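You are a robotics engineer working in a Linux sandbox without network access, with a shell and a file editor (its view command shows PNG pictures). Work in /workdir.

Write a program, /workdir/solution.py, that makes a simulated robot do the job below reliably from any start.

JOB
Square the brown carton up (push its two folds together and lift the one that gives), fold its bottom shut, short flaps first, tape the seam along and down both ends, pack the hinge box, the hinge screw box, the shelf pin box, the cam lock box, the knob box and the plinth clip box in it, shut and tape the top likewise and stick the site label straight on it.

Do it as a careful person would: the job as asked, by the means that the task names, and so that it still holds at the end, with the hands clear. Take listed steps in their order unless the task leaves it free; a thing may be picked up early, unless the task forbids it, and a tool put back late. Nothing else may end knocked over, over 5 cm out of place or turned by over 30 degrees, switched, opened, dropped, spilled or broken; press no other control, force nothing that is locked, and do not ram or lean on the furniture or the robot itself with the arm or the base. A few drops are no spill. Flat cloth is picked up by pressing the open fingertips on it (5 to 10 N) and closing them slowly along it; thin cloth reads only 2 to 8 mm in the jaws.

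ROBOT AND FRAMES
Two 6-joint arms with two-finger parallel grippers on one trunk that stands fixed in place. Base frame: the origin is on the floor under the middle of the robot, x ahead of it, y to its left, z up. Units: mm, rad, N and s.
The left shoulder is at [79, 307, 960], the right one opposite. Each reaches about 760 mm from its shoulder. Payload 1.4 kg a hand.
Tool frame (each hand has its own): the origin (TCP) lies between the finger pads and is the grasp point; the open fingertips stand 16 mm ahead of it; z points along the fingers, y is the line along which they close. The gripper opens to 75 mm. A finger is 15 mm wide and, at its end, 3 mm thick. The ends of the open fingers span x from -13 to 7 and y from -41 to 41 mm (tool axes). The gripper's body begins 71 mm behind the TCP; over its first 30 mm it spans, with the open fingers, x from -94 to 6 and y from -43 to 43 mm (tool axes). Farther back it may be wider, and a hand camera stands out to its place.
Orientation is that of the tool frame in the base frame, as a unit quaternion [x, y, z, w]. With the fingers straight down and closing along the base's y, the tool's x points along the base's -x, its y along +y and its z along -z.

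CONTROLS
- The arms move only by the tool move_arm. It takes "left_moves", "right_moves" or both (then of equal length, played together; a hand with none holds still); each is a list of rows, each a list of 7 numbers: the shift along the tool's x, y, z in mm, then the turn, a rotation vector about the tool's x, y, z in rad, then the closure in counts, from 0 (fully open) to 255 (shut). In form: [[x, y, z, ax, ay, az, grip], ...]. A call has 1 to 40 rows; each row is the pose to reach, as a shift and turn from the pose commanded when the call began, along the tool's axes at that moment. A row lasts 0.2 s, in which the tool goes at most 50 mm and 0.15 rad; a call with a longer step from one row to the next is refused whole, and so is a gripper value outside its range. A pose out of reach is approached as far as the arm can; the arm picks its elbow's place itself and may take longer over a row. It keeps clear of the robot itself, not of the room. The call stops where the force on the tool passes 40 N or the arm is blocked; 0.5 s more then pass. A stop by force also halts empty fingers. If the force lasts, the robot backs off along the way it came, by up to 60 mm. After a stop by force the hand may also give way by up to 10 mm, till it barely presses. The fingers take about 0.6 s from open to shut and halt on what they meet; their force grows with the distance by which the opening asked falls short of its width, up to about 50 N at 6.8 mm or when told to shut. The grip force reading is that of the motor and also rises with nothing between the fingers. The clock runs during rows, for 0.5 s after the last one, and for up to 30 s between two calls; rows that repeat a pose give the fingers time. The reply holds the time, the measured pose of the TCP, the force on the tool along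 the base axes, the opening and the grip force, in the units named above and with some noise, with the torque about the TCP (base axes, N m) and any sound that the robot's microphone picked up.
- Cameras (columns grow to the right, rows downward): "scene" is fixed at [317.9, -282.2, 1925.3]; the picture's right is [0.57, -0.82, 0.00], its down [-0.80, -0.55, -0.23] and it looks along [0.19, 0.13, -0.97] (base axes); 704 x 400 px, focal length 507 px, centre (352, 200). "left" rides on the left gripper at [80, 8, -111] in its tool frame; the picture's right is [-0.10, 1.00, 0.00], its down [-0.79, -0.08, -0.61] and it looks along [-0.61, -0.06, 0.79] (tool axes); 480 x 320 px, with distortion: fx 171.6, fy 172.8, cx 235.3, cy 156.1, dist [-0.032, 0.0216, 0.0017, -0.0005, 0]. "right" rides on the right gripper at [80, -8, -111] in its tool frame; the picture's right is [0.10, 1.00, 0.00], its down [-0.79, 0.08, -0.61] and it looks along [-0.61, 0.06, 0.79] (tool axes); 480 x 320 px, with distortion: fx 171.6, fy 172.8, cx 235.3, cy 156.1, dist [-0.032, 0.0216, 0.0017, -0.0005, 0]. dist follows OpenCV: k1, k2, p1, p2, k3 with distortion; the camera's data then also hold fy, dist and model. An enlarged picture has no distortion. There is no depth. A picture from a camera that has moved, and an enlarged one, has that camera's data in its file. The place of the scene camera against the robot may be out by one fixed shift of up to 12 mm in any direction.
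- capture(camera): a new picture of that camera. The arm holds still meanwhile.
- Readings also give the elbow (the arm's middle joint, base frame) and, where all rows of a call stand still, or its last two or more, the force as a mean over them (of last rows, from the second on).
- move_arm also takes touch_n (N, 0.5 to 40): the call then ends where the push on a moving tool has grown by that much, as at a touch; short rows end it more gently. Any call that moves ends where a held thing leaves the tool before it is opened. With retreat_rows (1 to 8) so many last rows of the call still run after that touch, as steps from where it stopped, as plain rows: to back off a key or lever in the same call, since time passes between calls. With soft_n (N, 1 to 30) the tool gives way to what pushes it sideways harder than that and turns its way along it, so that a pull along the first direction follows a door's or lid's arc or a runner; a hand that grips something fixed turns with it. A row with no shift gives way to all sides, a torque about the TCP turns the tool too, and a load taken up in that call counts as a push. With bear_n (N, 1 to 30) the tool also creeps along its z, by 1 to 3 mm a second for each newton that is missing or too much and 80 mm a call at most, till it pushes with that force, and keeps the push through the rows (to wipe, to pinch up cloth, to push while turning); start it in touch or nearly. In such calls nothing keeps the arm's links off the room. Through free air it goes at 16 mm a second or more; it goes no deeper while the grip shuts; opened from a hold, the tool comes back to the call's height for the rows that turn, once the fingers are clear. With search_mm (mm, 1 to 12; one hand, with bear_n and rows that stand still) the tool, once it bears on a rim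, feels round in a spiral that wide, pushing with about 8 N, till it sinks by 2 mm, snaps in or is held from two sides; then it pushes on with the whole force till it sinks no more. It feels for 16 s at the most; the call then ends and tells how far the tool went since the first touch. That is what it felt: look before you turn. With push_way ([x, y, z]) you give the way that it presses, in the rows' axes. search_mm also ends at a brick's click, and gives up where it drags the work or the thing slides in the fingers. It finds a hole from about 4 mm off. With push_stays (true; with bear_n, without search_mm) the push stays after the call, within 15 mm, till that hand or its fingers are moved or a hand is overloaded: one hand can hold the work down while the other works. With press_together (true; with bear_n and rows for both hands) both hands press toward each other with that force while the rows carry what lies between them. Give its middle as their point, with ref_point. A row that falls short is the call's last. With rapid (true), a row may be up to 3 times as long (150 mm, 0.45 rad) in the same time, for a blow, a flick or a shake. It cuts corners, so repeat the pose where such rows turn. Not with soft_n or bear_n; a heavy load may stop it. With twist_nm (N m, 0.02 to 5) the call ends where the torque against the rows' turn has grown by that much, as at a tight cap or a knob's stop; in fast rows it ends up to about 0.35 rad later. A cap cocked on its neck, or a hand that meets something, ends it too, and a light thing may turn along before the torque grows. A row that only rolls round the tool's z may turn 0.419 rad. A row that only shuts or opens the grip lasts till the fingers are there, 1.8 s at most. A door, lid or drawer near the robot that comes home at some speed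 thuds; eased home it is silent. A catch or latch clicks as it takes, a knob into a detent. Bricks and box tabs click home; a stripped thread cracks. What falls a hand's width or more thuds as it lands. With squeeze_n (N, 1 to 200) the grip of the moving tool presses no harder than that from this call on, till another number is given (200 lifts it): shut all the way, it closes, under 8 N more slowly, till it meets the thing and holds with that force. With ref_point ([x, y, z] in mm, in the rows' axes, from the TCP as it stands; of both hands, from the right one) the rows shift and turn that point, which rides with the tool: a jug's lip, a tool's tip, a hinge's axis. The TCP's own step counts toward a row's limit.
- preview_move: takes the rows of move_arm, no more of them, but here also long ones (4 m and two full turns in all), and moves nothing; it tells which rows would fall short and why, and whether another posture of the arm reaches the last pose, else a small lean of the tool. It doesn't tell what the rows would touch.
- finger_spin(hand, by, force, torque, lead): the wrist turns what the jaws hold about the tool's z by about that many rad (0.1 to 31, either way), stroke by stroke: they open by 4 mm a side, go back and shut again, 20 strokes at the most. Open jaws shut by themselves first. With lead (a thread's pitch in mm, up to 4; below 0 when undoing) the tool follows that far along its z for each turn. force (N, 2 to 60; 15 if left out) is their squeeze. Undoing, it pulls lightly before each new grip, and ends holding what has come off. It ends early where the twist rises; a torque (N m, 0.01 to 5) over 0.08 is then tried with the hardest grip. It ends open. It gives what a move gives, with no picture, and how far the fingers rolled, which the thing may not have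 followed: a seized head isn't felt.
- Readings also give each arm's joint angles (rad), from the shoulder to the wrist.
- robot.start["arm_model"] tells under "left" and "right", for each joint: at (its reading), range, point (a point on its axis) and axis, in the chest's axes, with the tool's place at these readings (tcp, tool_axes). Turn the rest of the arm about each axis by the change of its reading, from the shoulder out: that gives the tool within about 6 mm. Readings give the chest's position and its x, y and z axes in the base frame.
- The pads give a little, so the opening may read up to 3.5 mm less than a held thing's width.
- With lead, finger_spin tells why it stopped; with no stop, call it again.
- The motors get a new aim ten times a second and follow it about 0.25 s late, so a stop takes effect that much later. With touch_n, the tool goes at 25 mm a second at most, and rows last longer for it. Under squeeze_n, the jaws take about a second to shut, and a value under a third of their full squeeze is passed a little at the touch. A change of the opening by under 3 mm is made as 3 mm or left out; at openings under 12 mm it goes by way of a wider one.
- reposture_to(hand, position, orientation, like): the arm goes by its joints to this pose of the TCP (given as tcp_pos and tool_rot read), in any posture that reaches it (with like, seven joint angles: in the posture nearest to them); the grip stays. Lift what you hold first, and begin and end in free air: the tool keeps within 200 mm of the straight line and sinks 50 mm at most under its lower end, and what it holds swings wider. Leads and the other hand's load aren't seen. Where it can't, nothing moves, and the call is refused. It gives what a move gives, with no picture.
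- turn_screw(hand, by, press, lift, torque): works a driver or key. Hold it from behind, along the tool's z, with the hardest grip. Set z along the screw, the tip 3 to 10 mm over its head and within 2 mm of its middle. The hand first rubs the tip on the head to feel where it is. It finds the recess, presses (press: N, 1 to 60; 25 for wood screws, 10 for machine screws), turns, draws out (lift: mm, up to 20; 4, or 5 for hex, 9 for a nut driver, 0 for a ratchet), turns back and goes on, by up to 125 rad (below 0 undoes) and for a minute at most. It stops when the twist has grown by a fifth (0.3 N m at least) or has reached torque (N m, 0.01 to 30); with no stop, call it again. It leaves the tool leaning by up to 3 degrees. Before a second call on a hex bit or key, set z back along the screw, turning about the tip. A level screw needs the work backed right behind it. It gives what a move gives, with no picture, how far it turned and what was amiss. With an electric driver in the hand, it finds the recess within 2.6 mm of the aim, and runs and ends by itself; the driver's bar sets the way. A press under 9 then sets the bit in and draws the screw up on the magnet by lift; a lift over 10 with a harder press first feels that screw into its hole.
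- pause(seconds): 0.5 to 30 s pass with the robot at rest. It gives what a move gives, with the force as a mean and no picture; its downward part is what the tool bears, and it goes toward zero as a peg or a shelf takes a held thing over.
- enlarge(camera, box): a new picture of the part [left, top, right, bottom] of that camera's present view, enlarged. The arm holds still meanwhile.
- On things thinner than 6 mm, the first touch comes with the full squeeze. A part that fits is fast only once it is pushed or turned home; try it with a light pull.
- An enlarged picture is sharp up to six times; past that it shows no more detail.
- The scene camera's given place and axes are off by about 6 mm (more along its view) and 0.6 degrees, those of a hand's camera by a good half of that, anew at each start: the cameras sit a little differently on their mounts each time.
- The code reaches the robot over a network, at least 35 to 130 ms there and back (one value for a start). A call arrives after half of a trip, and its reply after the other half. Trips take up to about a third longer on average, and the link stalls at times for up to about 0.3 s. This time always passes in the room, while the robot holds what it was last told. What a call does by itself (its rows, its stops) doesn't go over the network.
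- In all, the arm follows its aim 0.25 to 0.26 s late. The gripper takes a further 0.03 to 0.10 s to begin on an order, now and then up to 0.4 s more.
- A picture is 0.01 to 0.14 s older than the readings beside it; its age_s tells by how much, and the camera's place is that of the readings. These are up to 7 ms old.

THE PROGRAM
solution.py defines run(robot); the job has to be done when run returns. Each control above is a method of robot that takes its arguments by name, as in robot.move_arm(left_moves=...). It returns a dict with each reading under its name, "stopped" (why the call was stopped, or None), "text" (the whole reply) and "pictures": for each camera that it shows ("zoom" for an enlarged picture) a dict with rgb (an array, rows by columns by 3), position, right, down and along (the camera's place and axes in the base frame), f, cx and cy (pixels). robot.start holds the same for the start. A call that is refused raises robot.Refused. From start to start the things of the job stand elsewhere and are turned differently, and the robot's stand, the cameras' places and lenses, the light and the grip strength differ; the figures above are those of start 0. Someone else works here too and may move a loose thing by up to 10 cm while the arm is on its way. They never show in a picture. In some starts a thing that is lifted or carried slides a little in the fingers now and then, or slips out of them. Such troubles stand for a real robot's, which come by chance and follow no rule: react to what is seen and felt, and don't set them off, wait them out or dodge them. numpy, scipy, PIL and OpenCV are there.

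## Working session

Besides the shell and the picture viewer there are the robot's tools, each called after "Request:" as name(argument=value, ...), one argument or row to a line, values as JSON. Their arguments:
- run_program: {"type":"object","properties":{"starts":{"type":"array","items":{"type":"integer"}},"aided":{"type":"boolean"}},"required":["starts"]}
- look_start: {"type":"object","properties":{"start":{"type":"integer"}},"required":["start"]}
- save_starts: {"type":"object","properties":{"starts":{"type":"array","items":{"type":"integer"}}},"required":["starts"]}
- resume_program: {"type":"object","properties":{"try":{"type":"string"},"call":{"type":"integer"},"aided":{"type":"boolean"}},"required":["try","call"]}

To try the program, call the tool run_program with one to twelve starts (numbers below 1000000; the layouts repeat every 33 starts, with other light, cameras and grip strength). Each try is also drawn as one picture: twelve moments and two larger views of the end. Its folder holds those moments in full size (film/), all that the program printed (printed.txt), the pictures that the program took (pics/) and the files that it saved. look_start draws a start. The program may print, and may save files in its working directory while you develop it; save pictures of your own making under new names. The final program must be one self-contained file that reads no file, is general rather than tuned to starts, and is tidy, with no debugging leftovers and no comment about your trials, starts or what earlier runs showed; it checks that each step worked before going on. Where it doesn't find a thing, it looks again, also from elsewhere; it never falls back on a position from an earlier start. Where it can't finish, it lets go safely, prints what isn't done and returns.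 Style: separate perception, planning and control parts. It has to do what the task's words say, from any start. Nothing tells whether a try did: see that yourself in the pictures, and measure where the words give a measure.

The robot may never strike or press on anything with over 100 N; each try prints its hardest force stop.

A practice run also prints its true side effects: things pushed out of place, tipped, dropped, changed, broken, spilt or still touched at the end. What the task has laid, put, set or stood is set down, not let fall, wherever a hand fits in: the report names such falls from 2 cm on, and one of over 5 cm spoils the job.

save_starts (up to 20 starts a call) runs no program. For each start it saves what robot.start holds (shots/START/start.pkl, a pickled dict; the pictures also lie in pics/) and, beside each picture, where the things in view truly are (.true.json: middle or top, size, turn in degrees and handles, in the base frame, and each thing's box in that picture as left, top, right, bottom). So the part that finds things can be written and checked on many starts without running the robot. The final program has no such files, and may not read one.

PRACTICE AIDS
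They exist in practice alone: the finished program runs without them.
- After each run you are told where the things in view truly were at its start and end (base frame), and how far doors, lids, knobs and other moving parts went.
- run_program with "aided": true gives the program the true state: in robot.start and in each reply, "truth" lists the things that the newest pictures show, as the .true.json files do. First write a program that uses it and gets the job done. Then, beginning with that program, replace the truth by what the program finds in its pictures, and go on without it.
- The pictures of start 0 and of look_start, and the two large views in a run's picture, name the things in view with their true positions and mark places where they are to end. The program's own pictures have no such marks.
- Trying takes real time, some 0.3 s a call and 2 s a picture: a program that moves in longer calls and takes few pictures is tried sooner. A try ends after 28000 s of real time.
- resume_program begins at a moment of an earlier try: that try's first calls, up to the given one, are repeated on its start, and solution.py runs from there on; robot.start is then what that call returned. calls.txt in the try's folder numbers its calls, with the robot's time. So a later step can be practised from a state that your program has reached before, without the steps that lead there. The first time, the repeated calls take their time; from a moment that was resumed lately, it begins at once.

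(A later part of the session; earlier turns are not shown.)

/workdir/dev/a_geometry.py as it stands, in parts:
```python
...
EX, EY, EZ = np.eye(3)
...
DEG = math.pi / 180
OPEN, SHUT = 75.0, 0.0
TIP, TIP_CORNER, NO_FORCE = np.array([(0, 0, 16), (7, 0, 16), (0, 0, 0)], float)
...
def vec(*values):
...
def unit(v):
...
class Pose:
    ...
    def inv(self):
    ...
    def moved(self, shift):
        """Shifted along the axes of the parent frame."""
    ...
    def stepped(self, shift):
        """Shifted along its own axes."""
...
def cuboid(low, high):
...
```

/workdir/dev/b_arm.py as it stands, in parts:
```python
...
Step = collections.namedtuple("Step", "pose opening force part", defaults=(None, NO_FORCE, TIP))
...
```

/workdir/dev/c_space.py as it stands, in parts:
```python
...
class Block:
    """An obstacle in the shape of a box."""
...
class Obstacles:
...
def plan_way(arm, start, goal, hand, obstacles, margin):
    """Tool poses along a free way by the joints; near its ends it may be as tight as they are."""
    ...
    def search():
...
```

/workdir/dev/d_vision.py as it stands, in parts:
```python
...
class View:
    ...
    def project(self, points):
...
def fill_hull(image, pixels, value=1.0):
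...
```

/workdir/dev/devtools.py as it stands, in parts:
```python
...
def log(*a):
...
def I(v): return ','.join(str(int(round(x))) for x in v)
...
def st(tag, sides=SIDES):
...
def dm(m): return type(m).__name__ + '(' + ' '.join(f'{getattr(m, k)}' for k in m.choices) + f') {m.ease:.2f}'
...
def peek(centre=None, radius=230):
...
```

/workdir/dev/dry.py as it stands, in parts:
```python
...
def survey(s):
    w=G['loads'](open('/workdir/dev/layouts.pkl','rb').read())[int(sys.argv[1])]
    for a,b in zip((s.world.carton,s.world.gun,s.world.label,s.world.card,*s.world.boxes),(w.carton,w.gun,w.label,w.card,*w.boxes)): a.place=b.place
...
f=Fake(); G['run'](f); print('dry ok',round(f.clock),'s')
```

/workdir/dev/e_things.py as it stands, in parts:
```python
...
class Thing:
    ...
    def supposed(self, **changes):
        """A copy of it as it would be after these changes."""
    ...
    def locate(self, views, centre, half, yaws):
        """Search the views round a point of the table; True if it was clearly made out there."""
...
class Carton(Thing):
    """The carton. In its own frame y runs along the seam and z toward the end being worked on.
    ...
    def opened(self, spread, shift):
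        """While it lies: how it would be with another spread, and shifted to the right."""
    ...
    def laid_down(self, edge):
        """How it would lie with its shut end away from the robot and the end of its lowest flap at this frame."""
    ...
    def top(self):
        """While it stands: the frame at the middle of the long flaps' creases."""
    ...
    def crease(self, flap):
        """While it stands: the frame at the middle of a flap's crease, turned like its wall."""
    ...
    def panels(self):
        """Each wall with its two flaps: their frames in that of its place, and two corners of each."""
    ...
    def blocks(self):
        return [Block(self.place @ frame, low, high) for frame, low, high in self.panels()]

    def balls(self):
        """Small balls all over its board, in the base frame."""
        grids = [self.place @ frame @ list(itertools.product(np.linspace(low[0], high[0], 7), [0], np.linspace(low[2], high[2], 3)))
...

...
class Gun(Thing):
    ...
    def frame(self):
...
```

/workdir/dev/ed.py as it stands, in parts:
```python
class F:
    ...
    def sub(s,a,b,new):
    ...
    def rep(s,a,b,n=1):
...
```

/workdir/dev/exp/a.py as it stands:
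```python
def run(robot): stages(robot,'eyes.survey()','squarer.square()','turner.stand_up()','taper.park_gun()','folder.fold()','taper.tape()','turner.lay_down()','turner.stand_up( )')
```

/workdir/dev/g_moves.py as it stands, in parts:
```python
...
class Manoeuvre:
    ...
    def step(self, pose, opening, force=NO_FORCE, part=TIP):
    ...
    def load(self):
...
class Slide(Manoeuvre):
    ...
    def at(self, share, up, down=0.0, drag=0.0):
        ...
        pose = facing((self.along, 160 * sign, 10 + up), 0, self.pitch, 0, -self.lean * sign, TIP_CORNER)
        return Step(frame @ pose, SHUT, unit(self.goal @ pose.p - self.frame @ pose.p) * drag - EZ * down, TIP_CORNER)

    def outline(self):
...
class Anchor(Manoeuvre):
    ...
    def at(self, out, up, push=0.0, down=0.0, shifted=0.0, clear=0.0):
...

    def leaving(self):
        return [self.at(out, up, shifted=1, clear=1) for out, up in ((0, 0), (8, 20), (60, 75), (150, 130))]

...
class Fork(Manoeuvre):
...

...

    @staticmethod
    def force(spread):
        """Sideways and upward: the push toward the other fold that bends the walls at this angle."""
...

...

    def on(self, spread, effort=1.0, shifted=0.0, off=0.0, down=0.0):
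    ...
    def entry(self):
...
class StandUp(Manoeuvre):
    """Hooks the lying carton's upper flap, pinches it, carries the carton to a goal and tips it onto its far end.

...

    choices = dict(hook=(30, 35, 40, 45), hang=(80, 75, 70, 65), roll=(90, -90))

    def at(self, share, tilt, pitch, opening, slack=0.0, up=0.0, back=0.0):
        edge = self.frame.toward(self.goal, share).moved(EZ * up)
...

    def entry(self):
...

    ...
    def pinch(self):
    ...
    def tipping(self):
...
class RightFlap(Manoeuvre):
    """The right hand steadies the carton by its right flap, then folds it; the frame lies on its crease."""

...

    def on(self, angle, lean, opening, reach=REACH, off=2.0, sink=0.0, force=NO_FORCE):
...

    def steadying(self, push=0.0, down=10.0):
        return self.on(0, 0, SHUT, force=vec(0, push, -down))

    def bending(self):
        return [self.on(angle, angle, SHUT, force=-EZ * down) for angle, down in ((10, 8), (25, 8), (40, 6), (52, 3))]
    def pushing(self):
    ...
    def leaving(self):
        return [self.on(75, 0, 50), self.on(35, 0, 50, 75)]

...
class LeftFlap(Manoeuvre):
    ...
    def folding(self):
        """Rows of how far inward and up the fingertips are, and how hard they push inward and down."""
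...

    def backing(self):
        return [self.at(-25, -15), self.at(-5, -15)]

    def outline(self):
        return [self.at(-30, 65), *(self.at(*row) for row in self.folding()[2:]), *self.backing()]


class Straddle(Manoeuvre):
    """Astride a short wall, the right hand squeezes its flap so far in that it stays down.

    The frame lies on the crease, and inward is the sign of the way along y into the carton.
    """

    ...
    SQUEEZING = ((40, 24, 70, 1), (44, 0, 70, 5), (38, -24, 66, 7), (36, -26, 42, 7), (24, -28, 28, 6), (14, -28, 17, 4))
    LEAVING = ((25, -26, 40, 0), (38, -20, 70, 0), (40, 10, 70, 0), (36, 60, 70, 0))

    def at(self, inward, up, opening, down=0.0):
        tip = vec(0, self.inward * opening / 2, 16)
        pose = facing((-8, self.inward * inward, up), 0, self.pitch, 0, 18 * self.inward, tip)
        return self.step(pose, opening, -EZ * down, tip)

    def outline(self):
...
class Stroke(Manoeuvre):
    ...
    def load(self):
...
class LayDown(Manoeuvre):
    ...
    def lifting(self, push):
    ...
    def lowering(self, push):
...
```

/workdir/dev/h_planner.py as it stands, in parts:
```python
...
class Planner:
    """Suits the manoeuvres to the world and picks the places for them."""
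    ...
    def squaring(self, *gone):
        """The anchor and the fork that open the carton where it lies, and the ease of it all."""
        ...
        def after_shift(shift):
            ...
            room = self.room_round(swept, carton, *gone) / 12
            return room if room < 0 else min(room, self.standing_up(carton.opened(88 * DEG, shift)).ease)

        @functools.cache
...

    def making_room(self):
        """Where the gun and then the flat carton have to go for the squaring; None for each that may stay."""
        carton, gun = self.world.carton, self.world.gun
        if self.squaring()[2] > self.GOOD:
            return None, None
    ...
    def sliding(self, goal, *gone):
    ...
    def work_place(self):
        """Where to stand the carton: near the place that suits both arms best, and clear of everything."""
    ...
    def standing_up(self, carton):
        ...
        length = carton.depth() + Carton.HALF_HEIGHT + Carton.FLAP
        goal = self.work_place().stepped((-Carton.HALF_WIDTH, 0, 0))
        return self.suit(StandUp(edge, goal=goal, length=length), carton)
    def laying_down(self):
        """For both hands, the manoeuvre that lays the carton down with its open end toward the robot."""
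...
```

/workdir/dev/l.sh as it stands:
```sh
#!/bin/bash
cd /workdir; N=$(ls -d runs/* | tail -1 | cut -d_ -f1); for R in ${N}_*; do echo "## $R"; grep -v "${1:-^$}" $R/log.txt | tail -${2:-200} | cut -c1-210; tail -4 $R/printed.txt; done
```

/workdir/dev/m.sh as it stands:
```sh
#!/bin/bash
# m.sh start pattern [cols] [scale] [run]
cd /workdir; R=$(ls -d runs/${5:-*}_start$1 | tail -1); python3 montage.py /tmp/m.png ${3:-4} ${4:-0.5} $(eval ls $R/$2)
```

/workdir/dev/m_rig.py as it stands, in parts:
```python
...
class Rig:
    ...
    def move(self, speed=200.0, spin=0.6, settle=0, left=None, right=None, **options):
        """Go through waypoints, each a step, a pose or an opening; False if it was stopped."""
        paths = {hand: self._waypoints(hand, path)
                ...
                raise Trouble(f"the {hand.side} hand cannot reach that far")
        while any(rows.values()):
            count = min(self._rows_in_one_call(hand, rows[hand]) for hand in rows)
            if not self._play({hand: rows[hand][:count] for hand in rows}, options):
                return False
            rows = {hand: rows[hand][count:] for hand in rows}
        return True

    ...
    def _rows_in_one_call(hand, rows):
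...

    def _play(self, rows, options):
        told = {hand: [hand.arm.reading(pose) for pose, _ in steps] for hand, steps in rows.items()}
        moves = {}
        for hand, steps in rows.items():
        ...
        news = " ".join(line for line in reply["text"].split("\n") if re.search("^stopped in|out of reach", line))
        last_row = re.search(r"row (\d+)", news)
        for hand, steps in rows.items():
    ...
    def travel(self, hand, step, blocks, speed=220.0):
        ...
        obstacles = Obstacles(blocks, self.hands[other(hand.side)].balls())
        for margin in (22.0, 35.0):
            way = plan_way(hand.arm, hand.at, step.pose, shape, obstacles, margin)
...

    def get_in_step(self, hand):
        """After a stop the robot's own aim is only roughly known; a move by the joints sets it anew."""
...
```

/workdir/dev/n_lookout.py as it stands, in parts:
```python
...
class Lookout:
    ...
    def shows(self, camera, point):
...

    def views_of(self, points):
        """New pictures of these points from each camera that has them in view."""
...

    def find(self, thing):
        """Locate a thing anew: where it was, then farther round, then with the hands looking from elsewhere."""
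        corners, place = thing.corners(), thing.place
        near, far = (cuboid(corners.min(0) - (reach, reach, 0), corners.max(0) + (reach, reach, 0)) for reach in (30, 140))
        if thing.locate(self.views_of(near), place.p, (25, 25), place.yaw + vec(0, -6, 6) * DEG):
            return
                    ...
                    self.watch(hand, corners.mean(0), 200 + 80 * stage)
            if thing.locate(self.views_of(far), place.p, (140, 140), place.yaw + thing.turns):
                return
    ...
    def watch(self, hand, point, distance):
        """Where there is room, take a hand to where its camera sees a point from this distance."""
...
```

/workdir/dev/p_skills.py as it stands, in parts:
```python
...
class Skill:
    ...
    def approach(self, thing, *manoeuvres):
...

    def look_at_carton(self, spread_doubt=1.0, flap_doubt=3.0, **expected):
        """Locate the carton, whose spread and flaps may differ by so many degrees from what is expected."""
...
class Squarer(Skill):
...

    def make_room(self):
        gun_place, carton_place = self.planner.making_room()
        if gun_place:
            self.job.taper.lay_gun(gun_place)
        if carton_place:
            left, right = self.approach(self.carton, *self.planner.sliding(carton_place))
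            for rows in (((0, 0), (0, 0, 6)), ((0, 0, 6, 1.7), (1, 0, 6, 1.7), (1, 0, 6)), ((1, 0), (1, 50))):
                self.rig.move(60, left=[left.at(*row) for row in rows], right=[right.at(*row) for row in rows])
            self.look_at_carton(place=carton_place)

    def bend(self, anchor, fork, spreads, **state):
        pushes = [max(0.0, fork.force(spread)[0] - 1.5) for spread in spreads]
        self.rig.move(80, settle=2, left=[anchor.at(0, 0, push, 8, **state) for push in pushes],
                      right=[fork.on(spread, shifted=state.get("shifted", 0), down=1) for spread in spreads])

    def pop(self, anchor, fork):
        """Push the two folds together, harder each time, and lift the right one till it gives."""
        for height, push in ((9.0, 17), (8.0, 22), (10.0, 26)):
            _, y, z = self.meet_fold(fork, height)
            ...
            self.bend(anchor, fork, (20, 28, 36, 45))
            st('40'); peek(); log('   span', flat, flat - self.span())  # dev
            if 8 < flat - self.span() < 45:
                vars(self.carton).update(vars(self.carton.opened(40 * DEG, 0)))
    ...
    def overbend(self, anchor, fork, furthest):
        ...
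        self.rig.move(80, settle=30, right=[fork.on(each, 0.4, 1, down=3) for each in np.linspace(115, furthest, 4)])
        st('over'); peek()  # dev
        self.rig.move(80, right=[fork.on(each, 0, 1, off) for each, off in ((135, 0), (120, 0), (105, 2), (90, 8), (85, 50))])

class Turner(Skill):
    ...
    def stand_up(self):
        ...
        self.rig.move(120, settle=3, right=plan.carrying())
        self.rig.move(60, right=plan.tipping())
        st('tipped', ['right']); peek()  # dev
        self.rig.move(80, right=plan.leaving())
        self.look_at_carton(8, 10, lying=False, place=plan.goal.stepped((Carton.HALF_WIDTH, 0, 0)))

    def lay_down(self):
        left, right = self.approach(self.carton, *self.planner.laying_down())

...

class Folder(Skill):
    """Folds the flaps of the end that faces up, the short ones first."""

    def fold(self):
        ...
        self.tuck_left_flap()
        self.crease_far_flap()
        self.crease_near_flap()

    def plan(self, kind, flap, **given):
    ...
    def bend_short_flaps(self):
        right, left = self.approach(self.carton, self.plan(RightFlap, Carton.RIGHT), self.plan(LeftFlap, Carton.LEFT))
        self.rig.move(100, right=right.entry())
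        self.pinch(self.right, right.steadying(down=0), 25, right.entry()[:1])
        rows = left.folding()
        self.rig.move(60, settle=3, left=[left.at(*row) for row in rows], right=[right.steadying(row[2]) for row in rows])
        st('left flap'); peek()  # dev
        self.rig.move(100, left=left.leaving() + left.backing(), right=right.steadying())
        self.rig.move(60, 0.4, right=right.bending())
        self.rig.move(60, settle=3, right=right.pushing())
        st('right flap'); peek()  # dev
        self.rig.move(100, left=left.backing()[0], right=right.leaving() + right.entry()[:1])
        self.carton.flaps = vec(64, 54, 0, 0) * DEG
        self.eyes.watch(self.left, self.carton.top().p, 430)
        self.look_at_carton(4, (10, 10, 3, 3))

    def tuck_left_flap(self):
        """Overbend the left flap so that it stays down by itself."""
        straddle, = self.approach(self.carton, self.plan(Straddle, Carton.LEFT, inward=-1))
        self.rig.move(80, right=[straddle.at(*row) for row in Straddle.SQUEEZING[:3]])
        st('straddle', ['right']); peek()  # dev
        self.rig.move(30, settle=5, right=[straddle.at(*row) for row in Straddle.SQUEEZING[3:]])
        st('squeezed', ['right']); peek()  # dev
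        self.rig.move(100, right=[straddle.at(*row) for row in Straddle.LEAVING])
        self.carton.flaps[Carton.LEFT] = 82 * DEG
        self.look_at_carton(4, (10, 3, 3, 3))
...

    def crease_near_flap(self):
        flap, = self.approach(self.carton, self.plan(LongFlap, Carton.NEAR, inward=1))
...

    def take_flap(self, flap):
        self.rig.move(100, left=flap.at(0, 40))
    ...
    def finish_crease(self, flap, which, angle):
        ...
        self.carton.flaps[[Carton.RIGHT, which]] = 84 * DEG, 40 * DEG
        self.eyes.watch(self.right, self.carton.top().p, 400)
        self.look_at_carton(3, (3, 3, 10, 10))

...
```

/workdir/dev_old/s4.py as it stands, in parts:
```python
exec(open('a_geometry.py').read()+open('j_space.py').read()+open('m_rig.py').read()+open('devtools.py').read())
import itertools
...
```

View /tmp/m.png

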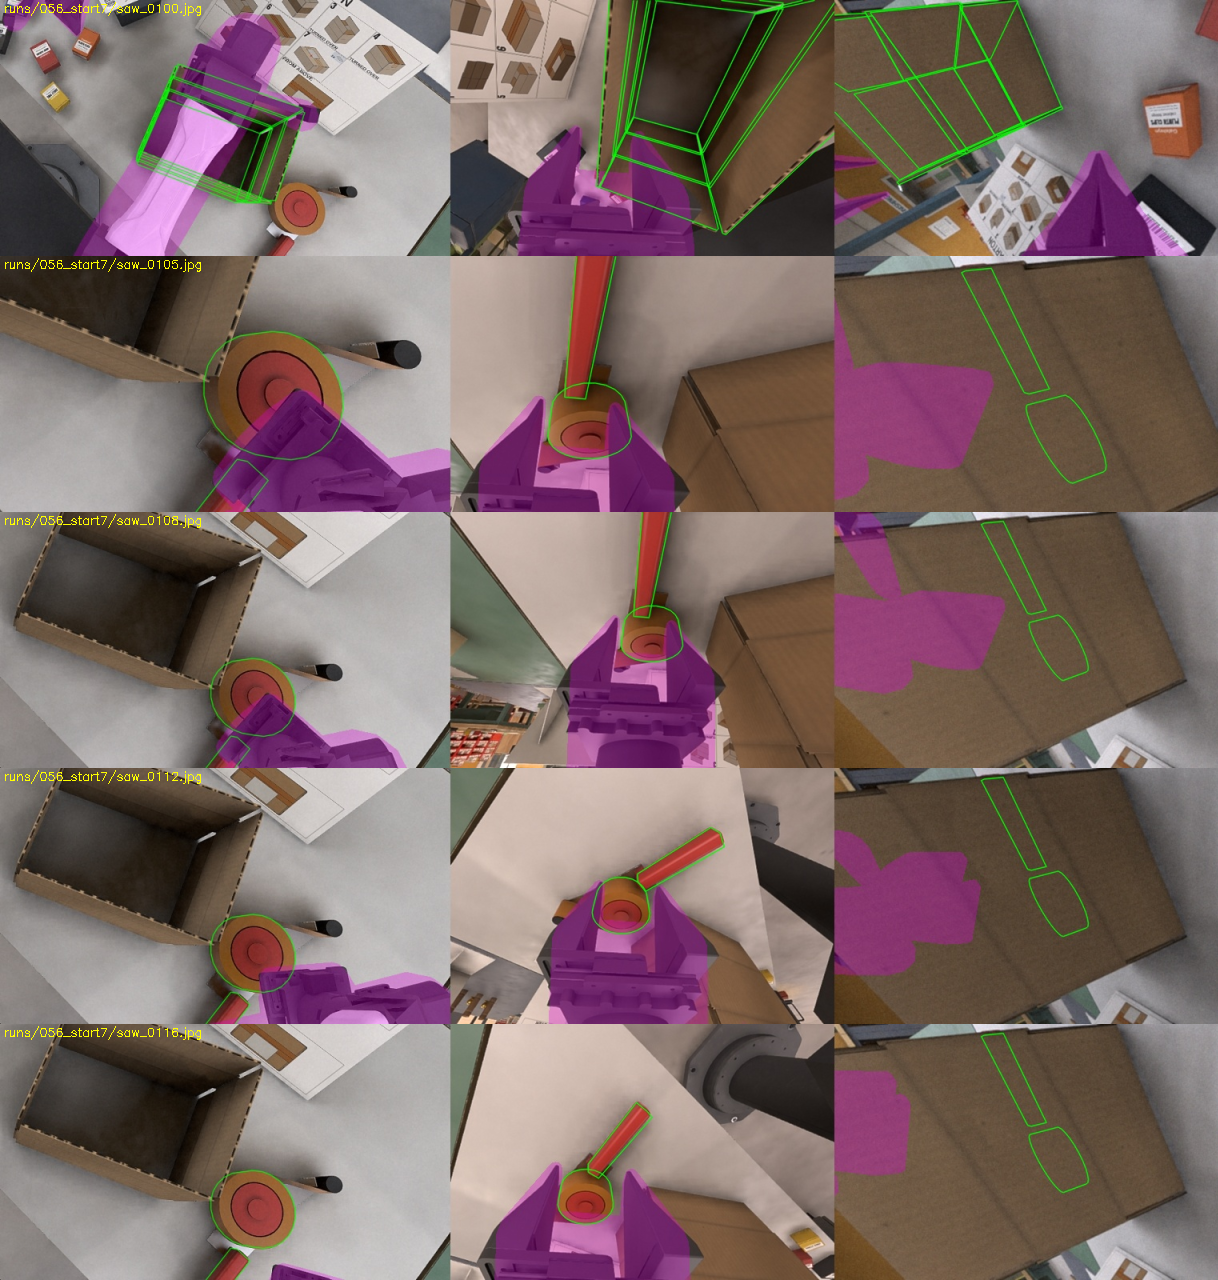

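```bash
cd /workdir/dev; cat > /tmp/e.py <<'EOF'
import sys; sys.path.insert(0,'/workdir/dev')
from ed import F
with F('e_things.py') as f:
    f.rep('''    def balls(self):
        """Small''','''    def screens(self, eye, point):
        """The corners of each panel that may hide a point from an eye."""
        frames = [(self.place @ frame, cuboid(low, high)) for frame, low, high in self.panels()]
        return [frame @ corners for frame, corners in frames if np.prod((frame.inv() @ [eye, point])[:, 1]) < 0]

    def balls(self):
        """Small''')
with F('n_lookout.py') as f:
    f.sub("    def views_of(self, points):","    def find(",'''    def views_of(self, thing, reach):
        """New pictures of a thing and its surroundings from each camera that has it in view."""
        corners, carton = thing.corners(), self.world.carton
        points = cuboid(corners.min(0) - (reach, reach, 0), corners.max(0) + (reach, reach, 0))
        views = [self.view(camera, points) for camera in self.wide if self.shows(camera, points.mean(0))]
        for view in views if thing is not carton else ():
            for screen in carton.screens(view.pose.p, points.mean(0)):
                fill_hull(view.hidden, view.project(screen))
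        return views

''')
    f.sub("        near, far = (cuboid","        if thing.locate(self.views_of(near)","")
    f.rep("views_of(near)","views_of(thing, 30)"); f.rep("views_of(far)","views_of(thing, 140)")
with F('g_moves.py') as f:
    f.rep('''        return Step(frame @ pose, SHUT, unit(self.goal @ pose.p - self.frame @ pose.p) * drag - EZ * down, TIP_CORNER)
''','''        way = self.goal @ pose.p - self.frame @ pose.p
        return Step(frame @ pose, SHUT, way * drag / (1 + np.linalg.norm(way)) - EZ * down, TIP_CORNER)
''')
    f.rep("    choices = dict(hook=(30, 35, 40, 45), hang=(80, 75, 70, 65), roll=(90, -90))\n","    choices = dict(hook=(30, 35, 40, 45), hang=(80, 75, 70, 65), roll=(90, -90))\n    LANDING = vec(Carton.HALF_WIDTH - 14, 0, 0)\n")
with F('h_planner.py') as f:
    f.rep("self.work_place().stepped((-Carton.HALF_WIDTH, 0, 0))","self.work_place().stepped(-StandUp.LANDING)")
    f.rep('''            return room if room < 0 else min(room, self.standing_up(carton.opened(88 * DEG, shift)).ease)
''','''            square = carton.opened(math.pi / 2, shift)
            strayed = square.supposed(place=square.place.moved((-10, -30, 0)))
            return room if room < 0 else min(room, self.standing_up(square).ease, self.standing_up(strayed).ease + 0.3)
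''')
with F('p_skills.py') as f:
    f.rep("plan.goal.stepped((Carton.HALF_WIDTH, 0, 0))","plan.goal.stepped(StandUp.LANDING)")
    f.sub("    def make_room(self):","    def bend(",'''    def make_room(self):
        for _ in range(3):
            gun_place, carton_place = self.planner.making_room()
            if gun_place:
                self.job.taper.lay_gun(gun_place)
            if not carton_place:
                return
            self.slide(carton_place)

    def slide(self, goal):
        plans = self.approach(self.carton, *self.planner.sliding(goal))
        self.together(plans, 60, lambda plan: [plan.at(0, 0), plan.at(0, 0, 6)])
        self.together(plans, 60, lambda plan: [plan.at(0, 0, 6, 1.7), plan.at(1, 0, 6, 2.3)])
        st('slid'); log('   wanted', *[I(p.at(1, 0).pose @ TIP) for p in plans])  # dev
        self.together(plans, 60, lambda plan: [plan.at(1, 0, 6), plan.at(1, 0), plan.at(1, 50)])
        self.look_at_carton(1, 0.5, place=goal)

''')
    f.rep('''    def look_at_carton(''','''    def together(self, plans, speed, steps_of):
        self.rig.move(speed, settle=2, **{plan.side: steps_of(plan) for plan in plans})

    def look_at_carton(''')
    f.sub("        left, right = self.approach(self.carton, *self.planner.laying_down())","\n\nclass Folder",'''        plans = self.approach(self.carton, *self.planner.laying_down())
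        self.together(plans, 40, lambda plan: [plan.at(0, 0, off=12), plan.at(0, 0, off=-2), plan.at(0, 0, push=6)])
        self.together(plans, 100, lambda plan: plan.lifting(6))
        st('hang'); peek()  # dev
        self.together(plans, 80, lambda plan: plan.lowering(6))
        st('lay'); peek()  # dev
        self.together(plans, 80, lambda plan: [plan.at(1, 90), plan.at(1, 90, off=40)])
        self.look_at_carton(2, 5, **vars(self.carton.laid_down(plans[0].goal)))
''')
EOF
python3 /tmp/e.py; python3 build.py exp/a.py; export OMP_NUM_THREADS=1; for s in 18 7; do (time timeout 500 python3 dry.py $s) 2>&1 | grep -v '^$\|user\|sys\| 1.00' | tr '\n' ';' & done; wait
```

```text
plan Anchor(85 22) 0.86;plan Straddle(80) 0.98;dry ok 277 s;real	0m10.615s;plan Anchor(55 22) 0.97;plan Straddle(80) 0.98;dry ok 295 s;real	1m4.371s;
```

Request:
run_program(
  starts=[7,18],
  aided=true,
)

```text
start 7: the program ran to its end; ended at 243 s after 144 calls; force stops 0; side effects: site carton back is still touched; picture: runs/057_start7/film.png
truly, at the start (base frame, mm): brown carton middle [411.0, -120.0, 742.0], turned -90.0 degrees; hinge box middle [405.0, 319.0, 758.0], turned -64.0 degrees; brown carton inside top [366.0, -120.0, 828.0], turned -90.0 degrees; hinge screw box middle [342.0, 158.0, 756.0], turned 165.0 degrees; shelf pin box middle [289.0, 64.0, 754.0], turned 177.0 degrees; cam lock box middle [524.0, 317.0, 757.0], turned -144.0 degrees; knob box middle [295.0, 280.0, 759.0], turned 122.0 degrees; plinth clip box middle [437.0, 108.0, 757.0], turned -72.0 degrees; site label middle [580.0, 127.0, 815.0], turned -111.0 degrees; brown carton left bottom flap middle [321.0, -84.0, 749.0], turned to 0.0 degrees (shut 90.0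, open 0.0); brown carton front bottom flap middle [317.0, -119.0, 742.0], turned to 0.0 degrees (shut 90.0, open 0.0); brown carton left wall middle [411.0, -85.0, 749.0], turned to 2.0 degrees (shut 90.0, open 0.0); brown carton back bottom flap middle [316.0, -289.0, 752.0], turned to 0.0 degrees (shut 90.0, open 0.0); brown carton left top flap middle [501.0, -86.0, 749.0], turned to 0.0 degrees (shut 90.0, open 0.0); brown carton front top flap middle [505.0, -121.0, 742.0], turned to 0.0 degrees (shut 90.0, open 0.0); brown carton back wall middle [410.0, -290.0, 752.0], turned to 178.0 degrees (shut 90.0, open 0.0)
truly, at the end (base frame, mm): brown carton middle [396.0, -338.0, 884.0], turned -20.0 degrees; hinge box middle [405.0, 319.0, 758.0], turned -64.0 degrees; brown carton inside top [426.0, -255.0, 924.0], turned -20.0 degrees; hinge screw box middle [342.0, 158.0, 756.0], turned 165.0 degrees; shelf pin box middle [289.0, 64.0, 754.0], turned 177.0 degrees; cam lock box middle [524.0, 317.0, 757.0], turned -144.0 degrees; knob box middle [295.0, 280.0, 759.0], turned 122.0 degrees; plinth clip box middle [437.0, 108.0, 757.0], turned -72.0 degrees; site label middle [580.0, 127.0, 815.0], turned -111.0 degrees; brown carton left bottom flap middle [328.0, -220.0, 970.0], turned to 0.8 degrees (shut 90.0, open 0.0); brown carton left wall middle [327.0, -223.0, 880.0], turned to 77.9 degrees (shut 90.0, open 0.0); brown carton back wall middle [486.0, -190.0, 876.0], turned to 102.1 degrees (shut 90.0, open 0.0); brown carton front bottom flap middle [397.0, -335.0, 977.0], turned to -1.5 degrees (shut 90.0, open 0.0); brown carton back bottom flap middle [490.0, -179.0, 969.0], turned to -10.1 degrees (shut 90.0, open 0.0); brown carton left top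 flap middle [325.0, -227.0, 790.0], turned to -0.2 degrees (shut 90.0, open 0.0); brown carton back top flap middle [484.0, -195.0, 783.0], turned to 2.3 degrees (shut 90.0, open 0.0)
truly, parts that move: brown carton left bottom flap turns from 90 (shut) to 0 (open) degrees: 0 at the start, -5.9 to 6.4 on the way, 0.8 at the end; brown carton front bottom flap turns from 90 (shut) to 0 (open) degrees: 0 at the start, -1.5 to 6.4 on the way, -1.5 at the end; brown carton left wall turns from 90 (shut) to 0 (open) degrees: 2 at the start, 2 to 135 on the way, 77.9 at the end; brown carton back bottom flap turns from 90 (shut) to 0 (open) degrees: 0 at the start, -25.6 to 0.4 on the way, -10.1 at the end; brown carton left top flap turns from 90 (shut) to 0 (open) degrees: 0 at the start, -0.2 to 0 on the way, -0.2 at the end; brown carton front top flap turns from 90 (shut) to 0 (open) degrees: 0 at the start, 0 to 2.1 on the way, 1.4 at the end; brown carton back wall turns from 90 (shut) to 0 (open) degrees: 178 at the start, 45 to 178 on the way, 102.1 at the end; brown carton back top flap turns from 90 (shut) to 0 (open) degrees: 0 at the start, -4.9 to 9.1 on the way, 2.3 at the end

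start 18: the program ran to its end; ended at 370 s after 211 calls; force stops 1, the hardest at 51 N; side effects: site carton left bottom is still touched; picture: runs/057_start18/film.png
truly, at the start (base frame, mm): brown carton middle [341.0, -184.0, 742.0], turned -97.0 degrees; hinge box middle [475.0, 243.0, 758.0], turned 13.0 degrees; brown carton inside top [297.0, -179.0, 828.0], turned -97.0 degrees; hinge screw box middle [308.0, 283.0, 756.0], turned -134.0 degrees; shelf pin box middle [281.0, 28.0, 754.0], turned -76.0 degrees; cam lock box middle [323.0, 178.0, 757.0], turned -85.0 degrees; knob box middle [421.0, 137.0, 759.0], turned -129.0 degrees; plinth clip box middle [428.0, -1.0, 757.0], turned 60.0 degrees; site label middle [550.0, 93.0, 815.0], turned -85.0 degrees; brown carton left wall middle [346.0, -149.0, 749.0], turned to 2.0 degrees (shut 90.0, open 0.0); brown carton front top flap middle [435.0, -196.0, 742.0], turned to 0.0 degrees (shut 90.0, open 0.0); brown carton left top flap middle [435.0, -161.0, 749.0], turned to 0.0 degrees (shut 90.0, open 0.0); brown carton back wall middle [320.0, -353.0, 752.0], turned to 178.0 degrees (shut 90.0, open 0.0); brown carton back top flap middle [413.0, -365.0, 752.0], turned to 0.0 degrees (shut 90.0, open 0.0); brown carton front bottom flap middle [248.0, -172.0, 742.0], turned to 0.0 degrees (shut 90.0, open 0.0); brown carton left bottom flap middle [257.0, -138.0, 749.0], turned to 0.0 degrees (shut 90.0, open 0.0)
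truly, at the end (base frame, mm): brown carton middle [304.0, -485.0, 849.0], turned -62.0 degrees; hinge box middle [475.0, 243.0, 758.0], turned 13.0 degrees; brown carton inside top [347.0, -462.0, 933.0], turned -62.0 degrees; hinge screw box middle [308.0, 283.0, 756.0], turned -134.0 degrees; shelf pin box middle [281.0, 28.0, 754.0], turned -76.0 degrees; cam lock box middle [323.0, 178.0, 757.0], turned -85.0 degrees; knob box middle [421.0, 137.0, 759.0], turned -129.0 degrees; plinth clip box middle [428.0, -1.0, 757.0], turned 60.0 degrees; site label middle [550.0, 93.0, 815.0], turned -85.0 degrees; brown carton left bottom flap middle [265.0, -362.0, 971.0], turned to -1.5 degrees (shut 90.0, open 0.0); brown carton left wall middle [308.0, -340.0, 896.0], turned to 92.9 degrees (shut 90.0, open 0.0); brown carton back bottom flap middle [388.0, -430.0, 1025.0], turned to -8.8 degrees (shut 90.0, open 0.0); brown carton front bottom flap middle [258.0, -510.0, 927.0], turned to -1.5 degrees (shut 90.0, open 0.0); brown carton back wall middle [428.0, -409.0, 943.0], turned to 87.1 degrees (shut 90.0, open 0.0); brown carton left top flap middle [351.0, -316.0, 820.0], turned to -0.9 degrees (shut 90.0, open 0.0); brown carton right bottom flap middle [375.0, -567.0, 970.0], turned to 15.8 degrees (shut 90.0, open 0.0)
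truly, parts that move: brown carton left wall turns from 90 (shut) to 0 (open) degrees: 2 at the start, 2 to 135 on the way, 92.9 at the end; brown carton front top flap turns from 90 (shut) to 0 (open) degrees: 0 at the start, -0.2 to 7.9 on the way, 7.9 at the end; brown carton left top flap turns from 90 (shut) to 0 (open) degrees: 0 at the start, -1.5 to 0.5 on the way, -0.9 at the end; brown carton back wall turns from 90 (shut) to 0 (open) degrees: 178 at the start, 45 to 178 on the way, 87.1 at the end; brown carton back top flap turns from 90 (shut) to 0 (open) degrees: 0 at the start, -2.1 to 1.2 on the way, 1.1 at the end; brown carton front bottom flap turns from 90 (shut) to 0 (open) degrees: 0 at the start, -3.5 to 3.7 on the way, -1.5 at the end; brown carton left bottom flap turns from 90 (shut) to 0 (open) degrees: 0 at the start, -3.2 to 25.3 on the way, -1.5 at the end; brown carton back bottom flap turns from 90 (shut) to 0 (open) degrees: 0 at the start, -25.4 to 0 on the way, -8.8 at the end
```

```bash
cd /workdir; dev/l.sh '^plan.* 1.00' 150; dev/m.sh 7 'peek_*.jpg' 5 0.45
```

```text
## runs/057_start18
== checkpoint survey call 63 t109
[66]  saw tape gun by sr [0.53, 0.88, 0.88, 0.88] at 453,-583/15 moved 0,0/1.4
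[69] laid | r tip 403,-649,759 lag -12,3,-13 push 0,0,-1 g21.8
[72]  saw tape gun by sr [0.54, 0.91, 0.91, 0.91] at 452,-613/16 moved -1,0/1.2
[77]  saw carton by srl [0.68, 0.9, 0.9, 0.9] at 331,-267/-7 moved 0,0/-0.2 spread 2 flaps 0,0,0,0
[79] slid | l tip 355,-128,751 lag -4,-5,18 push 2,-1,-6 g0.0 | r tip 355,-454,757 lag -9,9,12 push 2,-1,-9 g0.0
   wanted 353,-129,752 354,-452,752
[83]  saw carton by srl [0.69, 0.89, 0.89, 0.89] at 366,-292/-7 moved 0,0/0.4 spread 3 flaps 0,0,0,0
    truth: carton 375,-208,742 yaw -97.0 tilt 0, bw 178, lw 2
[87]  saw tape gun by srl [0.5, 0.72, 0.72, 0.72] at 451,-614/16 moved 0,0/-0.1
[90] laid | r tip 405,-679,757 lag -9,4,-17 push 0,0,-1 g21.8
[94]  saw tape gun by srl [0.51, 0.8, 0.8, 0.8] at 456,-644/16 moved 4,-1/0.8
[99]  saw carton by srl [0.68, 0.91, 0.91, 0.91] at 366,-291/-7 moved 0,0/0.1 spread 3 flaps 0,0,0,0
[101] slid | l tip 370,-172,750 lag -4,-1,23 push 2,-4,-7 g0.0 | r tip 397,-498,756 lag -10,16,15 push 2,-2,-8 g0.0
   wanted 376,-180,752 399,-502,752
[105]  saw carton by srl [0.66, 0.85, 0.85, 0.85] at 393,-330/-2 moved -8,12/0.9 spread 3 flaps 0,0,0,0
    truth: carton 396,-246,742 yaw -92.0 tilt 0, bw 178, lw 2
plan Anchor(85 22) 0.86
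[110]  saw carton by srl [0.7, 0.9, 0.9, 0.9] at 393,-331/-2 moved 0,-1/-0.1 spread 3 flaps 0,0,0,0
[117] 40 | l tip 407,-118,741 lag 11,3,27 push 0,-5,-9 g0.0 | r tip 390,-455,856 lag 11,-39,0 push 0,7,-2 g75.0
    truth: carton 398,-239,742 yaw -92.0 tilt 0, bw 144, lw 36
   span 404.88 16.20
[123] over | l tip 412,29,868 lag -2,0,-3 push 0,1,1 g0.0 | r tip 411,-216,879 lag 18,5,40 push 3,4,-19 g74.1
    truth: carton 399,-251,742 yaw -91.0 tilt 0, bw 45, lw 135, rw 135
[128]  saw carton by srl [0.37, 0.76, 0.76, 0.75] at 399,-280/-1 moved 2,-31/1.6 spread 91 flaps 0,1,1,-1
    truth: carton 398,-283,742 yaw -91.0 tilt 0, bw 89, lw 91, rw 91
== checkpoint square call 129 t269
plan StandUp(45 70 -90) 0.31
[133]  saw carton by srl [0.38, 0.79, 0.78, 0.79] at 398,-280/-0 moved 0,0/0.1 spread 91 flaps -1,1,0,-3
[135] pinch | r tip 490,-280,1026 lag -2,-1,-3 push 0,0,0 g2.9
[137] tipped | r tip 542,-222,992 lag -1,-1,1 push 0,0,0 g49.8
    truth: carton 355,-284,878 yaw -68.0 tilt 90, bw 96, lw 84, rw 84
[142]  saw carton by srl [0.3, 0.75, 0.75, 0.75] at 440,-258/23 moved -20,-3/0.6 spread 84 flaps -2,1,-2,0
    truth: carton 354,-284,876 yaw -68.0 tilt 90, bw 96, lw 84
== checkpoint stand_up call 143 t290
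[147]  saw tape gun by srl [0.54, 0.91, 0.91, 0.91] at 456,-644/16 moved 0,0/-0.0
   !! 150 stopped in row 7 (right hand): the held thing left the tool
[150] laid | r tip 396,-634,784 lag 0,0,0 push -1,-1,-5 g0.0
[154]  saw tape gun by srl [-0.06] FAILED
[157]  saw tape gun by srl [0.47, 0.76, 0.75, 0.75] at 449,-632/17 moved 39,-82/-18.3
== checkpoint park_gun call 158 t306
[164]  saw carton by srl [0.34, 0.82, 0.82, 0.82] at 440,-259/22 moved 0,-1/-0.5 spread 84 flaps -3,1,-1,0
[166] pinch | r tip 479,-372,976 lag -1,1,-1 push 0,0,0 g2.9
[167] left flap | l tip 388,-232,925 lag -13,-37,78 push 7,-5,-12 g0.0 | r tip 491,-388,974 lag 35,-11,32 push -2,1,-7 g3.1
    truth: carton 314,-341,876 yaw -35.0 tilt 90, bbf -2, bw 134, lbf 2, lw 46, rbf 4, rw 46
[171] right flap | l tip 399,-154,898 lag 1,1,-4 push -1,2,1 g0.0 | r tip 475,-315,945 lag 14,-17,36 push 5,3,-12 g49.8
    truth: carton 319,-275,877 yaw -44.0 tilt 90, bbf -9, bw 126, lw 54, rbf 14, rw 54
[176]  saw carton by srl [0.25, 0.35, 0.29, 0.2] FAILED
[179]  saw carton by srl [0.29, 0.5, 0.49, 0.39] at 402,-261/45 moved -38,-3/23.4 spread 68 flaps 63,56,1,-7
    truth: carton 312,-284,876 yaw -45.0 tilt 90, bbf -9, bw 117, lw 63
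[183]  saw carton by srl [0.32, 0.57, 0.56, 0.49] at 394,-255/46 moved -8,7/0.6 spread 63 flaps 64,56,-2,-11
   !! 184 right hand out of reach: row 3 (row 3: the arm would meet the other arm; short by 5.0 mm and 0.0 rad)
[184] straddle | r tip 307,-175,946 lag 0,0,0 push 0,0,0 g69.7
    truth: carton 312,-284,876 yaw -45.0 tilt 90, bbf -9, bw 117, lw 63
   !! 186 right hand out of reach: row 1 (row 1: the arm would meet the other arm; short by 6.0 mm and 0.0 rad)
[186] squeezed | r tip 303,-169,942 lag 0,0,0 push 0,0,0 g46.5
    truth: carton 311,-284,877 yaw -45.0 tilt 90, bbf -9, bw 116, lw 64
   !! 188 right hand out of reach: row 1 (row 1: the arm would meet the other arm; short by 19.0 mm and 0.017 rad)
[191]  saw carton by srl [0.31, 0.66, 0.65, 0.67] at 384,-261/40 moved -10,-7/-5.9 spread 68 flaps 82,56,0,-12
    truth: carton 303,-290,876 yaw -50.0 tilt 90, bbf -9, bw 110, lw 70
plan HoldDown(20 100) 0.99
   !! 192 stopped in row 18 (right hand): the force on the tool passed its limit at 51 N (the readings are from after the stop)
[198]  saw carton by srl [0.1, 0.15, 0.15, 0.13] FAILED
[201]  saw carton by srl [0.25, 0.16, 0.17, 0.14] FAILED
[206]  saw carton by srl [0.31, 0.27, 0.29, 0.24] FAILED
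[211]  saw carton by srl [0.17, 0.11, 0.1, 0.08] FAILED
TROUBLE the carton is not to be seen
## runs/057_start7
== checkpoint survey call 63 t109
plan Anchor(85 22) 0.86
[68]  saw carton by srl [0.71, 0.9, 0.9, 0.9] at 411,-201/0 moved 0,0/0.0 spread 2 flaps 0,0,0,0
[75] 40 | l tip 416,14,742 lag 8,7,19 push 0,-5,-9 g0.0 | r tip 406,-325,856 lag 11,-34,1 push 0,7,-2 g74.9
    truth: carton 407,-111,742 yaw -93.0 tilt 0, bw 144, lw 36
   span 404.65 16.04
[81] over | l tip 419,107,870 lag 1,-2,-1 push 0,1,1 g0.0 | r tip 435,-125,881 lag 34,17,43 push 3,2,-13 g74.5
    truth: carton 414,-161,742 yaw -93.0 tilt 0, bw 45, lw 135, rw 135
[86]  saw carton by srl [0.39, 0.81, 0.72, 0.82] at 412,-201/-2 moved 1,-32/-2.5 spread 91 flaps -1,-2,1,-3
    truth: carton 411,-205,742 yaw -93.0 tilt 0, bw 89, lw 91, rw 91
== checkpoint square call 87 t161
plan StandUp(30 70 -90) 0.96
[91]  saw carton by srl [0.43, 0.75, 0.74, 0.75] at 412,-202/-3 moved 0,0/-0.1 spread 91 flaps 1,0,-1,-5
[93] pinch | r tip 433,-200,1006 lag 1,0,-2 push -1,0,1 g3.1
[95] tipped | r tip 544,-223,991 lag 0,-2,0 push 0,0,0 g49.9
    truth: carton 362,-298,876 yaw -64.0 tilt 90, bw 94, lw 86, rw 86
[100]  saw carton by srl [0.29, 0.67, 0.67, 0.67] at 444,-261/26 moved -16,-6/4.3 spread 86 flaps 1,-1,-3,0
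    truth: carton 362,-298,876 yaw -64.0 tilt 90, bw 94, rw 86
== checkpoint stand_up call 101 t182
[105]  saw tape gun by srl [0.54, 0.88, 0.88, 0.88] at 463,-506/2 moved -1,0/0.8
[108] laid | r tip 377,-599,759 lag -8,3,-8 push 0,0,-2 g21.8
[111]  saw tape gun by rl [0.45, 0.9, 0.85, 0.9] at 410,-551/36 moved 0,-1/1.1
== checkpoint park_gun call 112 t198
[117]  saw carton by srl [0.34, 0.87, 0.84, 0.87] at 446,-261/27 moved 2,0/0.6 spread 85 flaps 1,-1,-2,2
[119] pinch | r tip 496,-371,974 lag 0,0,-3 push -1,0,1 g3.1
[120] left flap | l tip 396,-234,923 lag -10,-36,78 push 6,-5,-12 g0.0 | r tip 507,-393,971 lag 32,-16,30 push -2,2,-6 g3.5
    truth: carton 325,-358,876 yaw -34.0 tilt 90, bbf -2, bw 130, lw 50, rbf 5, rw 50
[124] right flap | l tip 397,-158,903 lag 1,3,2 push 1,-2,-2 g0.0 | r tip 486,-309,941 lag 19,-9,32 push 3,2,-10 g49.9
    truth: carton 331,-305,876 yaw -34.0 tilt 90, bbf -10, bw 119, lw 61, rbf 20
[129]  saw carton by srl [0.26, 0.23, 0.23, 0.25] FAILED
[132]  saw carton by srl [0.31, 0.17, 0.54, 0.51] at 437,-264/68 moved -9,-3/41.6 spread 77 flaps 61,48,2,-14
    truth: carton 384,-338,887 yaw -23.0 tilt 94, bbf -10, bw 103, lw 77
[136]  saw carton by srl [0.31, 0.51, 0.51, 0.51] at 438,-265/70 moved 1,-1/1.1 spread 76 flaps 62,48,3,-16
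[137] straddle | r tip 337,-244,927 lag 31,-10,53 push 10,-1,-30 g67.5
    truth: carton 390,-336,876 yaw -21.0 tilt 90, bbf -10, btf 9, bw 103, lbf 6, lw 77
[139] squeezed | r tip 331,-240,931 lag 15,-7,46 push 12,-3,-30 g47.2
    truth: carton 390,-335,876 yaw -21.0 tilt 90, bbf -10, btf 9, bw 103, lbf -6, lw 78
[144]  saw carton by srl [0.32, 0.46, 0.46, 0.46] at 442,-264/72 moved 5,1/2.4 spread 78 flaps 80,48,5,-16
    truth: carton 396,-338,884 yaw -20.0 tilt 92, bbf -10, btf 2, bw 102, lw 78
plan HoldDown(8 84) -2.00
TROUBLE the right hand has no room for its work
```

```bash
cd /workdir/dev
cat > /tmp/e.py <<'EOF'
import sys; sys.path.insert(0,'/workdir/dev')
from ed import F
with F('m_rig.py') as f:
    f.rep('''a pose or an opening; False if it was stopped."""''','''a pose or an opening."""''')
    f.sub("        while any(rows.values()):","    @staticmethod\n    def _waypoints",'''        while any(rows.values()):
            count = min(self._rows_in_one_call(hand, rows[hand]) for hand in rows)
            done = self._play({hand: rows[hand][:count] for hand in rows}, options)
            rows = {hand: rows[hand][done:] for hand in rows}

''')
    f.rep('''    def _play(self, rows, options):
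''','''    def _play(self, rows, options):
        """One call; returns the number of rows that it did."""
''')
    f.sub("        last_row = re.search","    @staticmethod\n    def _closure",'''        last_row = re.search(r"row (\\d+)", news)
        done = min(int(last_row[1]) if last_row else math.inf, *map(len, rows.values()))
        for hand, steps in rows.items():
            (hand.aim, hand.opening), hand.told = steps[done - 1], told[hand][done - 1]
        if reply["stopped"] or news:
            stopped = [self.hands[side] for side in re.findall("(left|right) hand", news)] or rows
            for hand in stopped:
                hand.told, hand.aim, hand.in_step = hand.read, hand.at, False
            if "left the tool" not in news or any(hand.load.weight for hand in stopped):
                raise Trouble(news or reply["stopped"])
        return done

''')
    f.sub("        for margin in (22.0, 35.0):","    def get_in_step",'''        way = plan_way(hand.arm, hand.at, step.pose, shape, obstacles, 25.0)
        if way is None:
            raise Trouble(f"there is no free way for the {hand.side} hand")
        self.move(speed, **{hand.side: [Step(pose, opening) for pose in way]})
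        self.get_in_step(hand)

''')
with F('e_things.py') as f:
    f.rep('''        return [Block(self.place @ frame, low, high) for frame, low, high in self.panels()]
''','''        """Its panels; till it is shut, also its flaps where they would be had they sprung up again."""
        panels = list(self.panels())
        if self.flaps.min() < 80 * DEG and self.flaps.max() > 20 * DEG:
            panels += list(self.supposed(flaps=np.zeros(4)).panels())[1::3]
        return [Block(self.place @ frame, low, high) for frame, low, high in panels]
''')
with F('g_moves.py') as f:
    f.rep('"""The right hand steadies the carton by its right flap, then folds it; the frame lies on its crease."""','"""The right hand pinches the right flap, bends it and pushes it down; the frame lies on its crease."""')
    f.sub("    def steadying(","    def bending(","")
    f.rep("self.on(35, 0, 50, 75)]","self.on(35, 0, 50, 75), self.on(20, 0, 50, 105)]")
    f.rep("(40, 10, 70, 0), (36, 60, 70, 0))","(40, 10, 70, 0), (36, 100, 70, 0))")
    f.rep("def at(self, inward, up, opening, down=0.0):","def at(self, inward, up, opening, down=0.0, push=0.0):")
    f.rep("        return self.step(pose, opening, -EZ * down, tip)\n","""        return self.step(pose, opening, vec(0, push, -down), tip)

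    def bracing(self, push=0.0):
        \"\"\"Holds the flap in, which keeps the walls square, and backs the wall against the other hand.\"\"\"
        return self.at(40, -22, 52, 7, push)
""")
with F('h_planner.py') as f:
    f.rep("def making_room(self):","def making_room(self, good_enough):")
    f.rep("if self.squaring()[2] > self.GOOD:","if self.squaring()[2] > good_enough:")
with F('p_skills.py') as f:
    f.rep('''        for _ in range(3):
            gun_place, carton_place = self.planner.making_room()''','''        for good_enough in (Planner.GOOD, 0.15, 0.05):
            gun_place, carton_place = self.planner.making_room(good_enough)''')
    f.rep("        st('slid'); log('   wanted', *[I(p.at(1, 0).pose @ TIP) for p in plans])  # dev\n","")
    f.rep("            st('40'); peek(); log('   span', flat, flat - self.span())  # dev\n","            log('   span', flat - self.span())  # dev\n")
    f.rep("        st('over'); peek()  # dev\n","")
    f.rep("        self.rig.move(60, right=plan.tipping())\n","        for s in plan.tipping(): peek(); self.rig.move(60, right=s)  # dev\n        if 0:  # dev\n          self.rig.move(60, right=plan.tipping())\n")
    f.sub("        right, left = self.approach(self.carton, self.plan(RightFlap","    def tuck_left_flap",'''        right, left = self.approach(self.carton, self.plan(RightFlap, Carton.RIGHT), self.plan(LeftFlap, Carton.LEFT))
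        straddle = self.plan(Straddle, Carton.RIGHT, inward=1)
        log('plan', dm(straddle))  # dev
        self.rig.move(100, left=left.backing(), right=right.entry())
        self.pinch(self.right, right.on(0, 0, SHUT), 25, right.entry()[:1])
        self.rig.move(60, 0.4, right=right.bending())
        self.rig.move(60, settle=3, right=right.pushing())
        st('right flap'); peek()  # dev
        self.rig.move(80, right=[*right.leaving()[:2], *(straddle.at(*row) for row in Straddle.SQUEEZING[:2]), straddle.bracing()])
        st('braced'); peek()  # dev
        self.rig.move(100, left=left.rising())
        rows = left.folding()
        self.rig.move(60, settle=3, left=[left.at(*row) for row in rows], right=[straddle.bracing(row[2]) for row in rows])
        st('left flap'); peek()  # dev
        self.rig.move(100, left=left.leaving(), right=straddle.bracing())
        if not self.carton.other_end_shut:
            self.rig.move(30, settle=5, right=[straddle.at(*row) for row in Straddle.SQUEEZING[3:]])
            st('squeezed', ['right']); peek()  # dev
        self.rig.move(100, right=[straddle.at(*row) for row in Straddle.LEAVING])
        self.carton.flaps = vec(64, 64 if self.carton.other_end_shut else 82, 0, 0) * DEG
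        self.eyes.watch(self.left, self.carton.top().p, 480)
        self.look_at_carton(4, (10, 10, 3, 3))

''')
    f.rep('''        self.crease_far_flap()
        self.crease_near_flap()
''','''        if self.carton.other_end_shut:
            self.crease_far_flap()
        else:
            self.crease(Carton.FAR, -1)
        self.crease(Carton.NEAR, 1)
''')
    f.sub("    def crease_near_flap(self):","    def take_flap",'''    def crease(self, which, inward):
        self.eyes.watch(self.right, self.carton.top().p, 400)
        flap, = self.approach(self.carton, self.plan(LongFlap, which, inward=inward))
        self.take_flap(flap)
        self.finish_crease(flap, which, 0)

''')
    f.rep('''        self.eyes.watch(self.right, self.carton.top().p, 400)
        self.look_at_carton(3, (3''','''        self.look_at_carton(3, (3''')
with F('g_moves.py') as f:
    f.sub("    def leaving(self):\n        return [self.at(60, 20)","\n\nclass Straddle",'''    def backing(self):
        return [self.at(-30, -15), self.at(-5, -15)]

    def rising(self):
        return [self.at(-18, 0), self.at(-18, 65)]

    def leaving(self):
        return [self.at(60, 20), self.at(40, 50), self.at(-30, 50)]

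    def outline(self):
        return [*self.backing(), *self.rising(), *(self.at(*row) for row in self.folding()[2:])]
''')
EOF
python3 /tmp/e.py; python3 build.py exp/a.py; export OMP_NUM_THREADS=1; for s in 3 7; do (time timeout 500 python3 dry.py $s) 2>&1 | grep -v '^$\|user\|sys\| 1.00' | tr '\n' ';' & done; wait
```

```text
plan Anchor(85 22) 0.86;plan Straddle(59) 0.92;dry ok 283 s;real	0m8.343s;plan Anchor(65 22) 0.95;plan StandUp(30 65 90) 0.97;plan GunCarry(55) 0.86;plan Straddle(59) 0.45;dry ok 278 s;real	0m10.598s;
```

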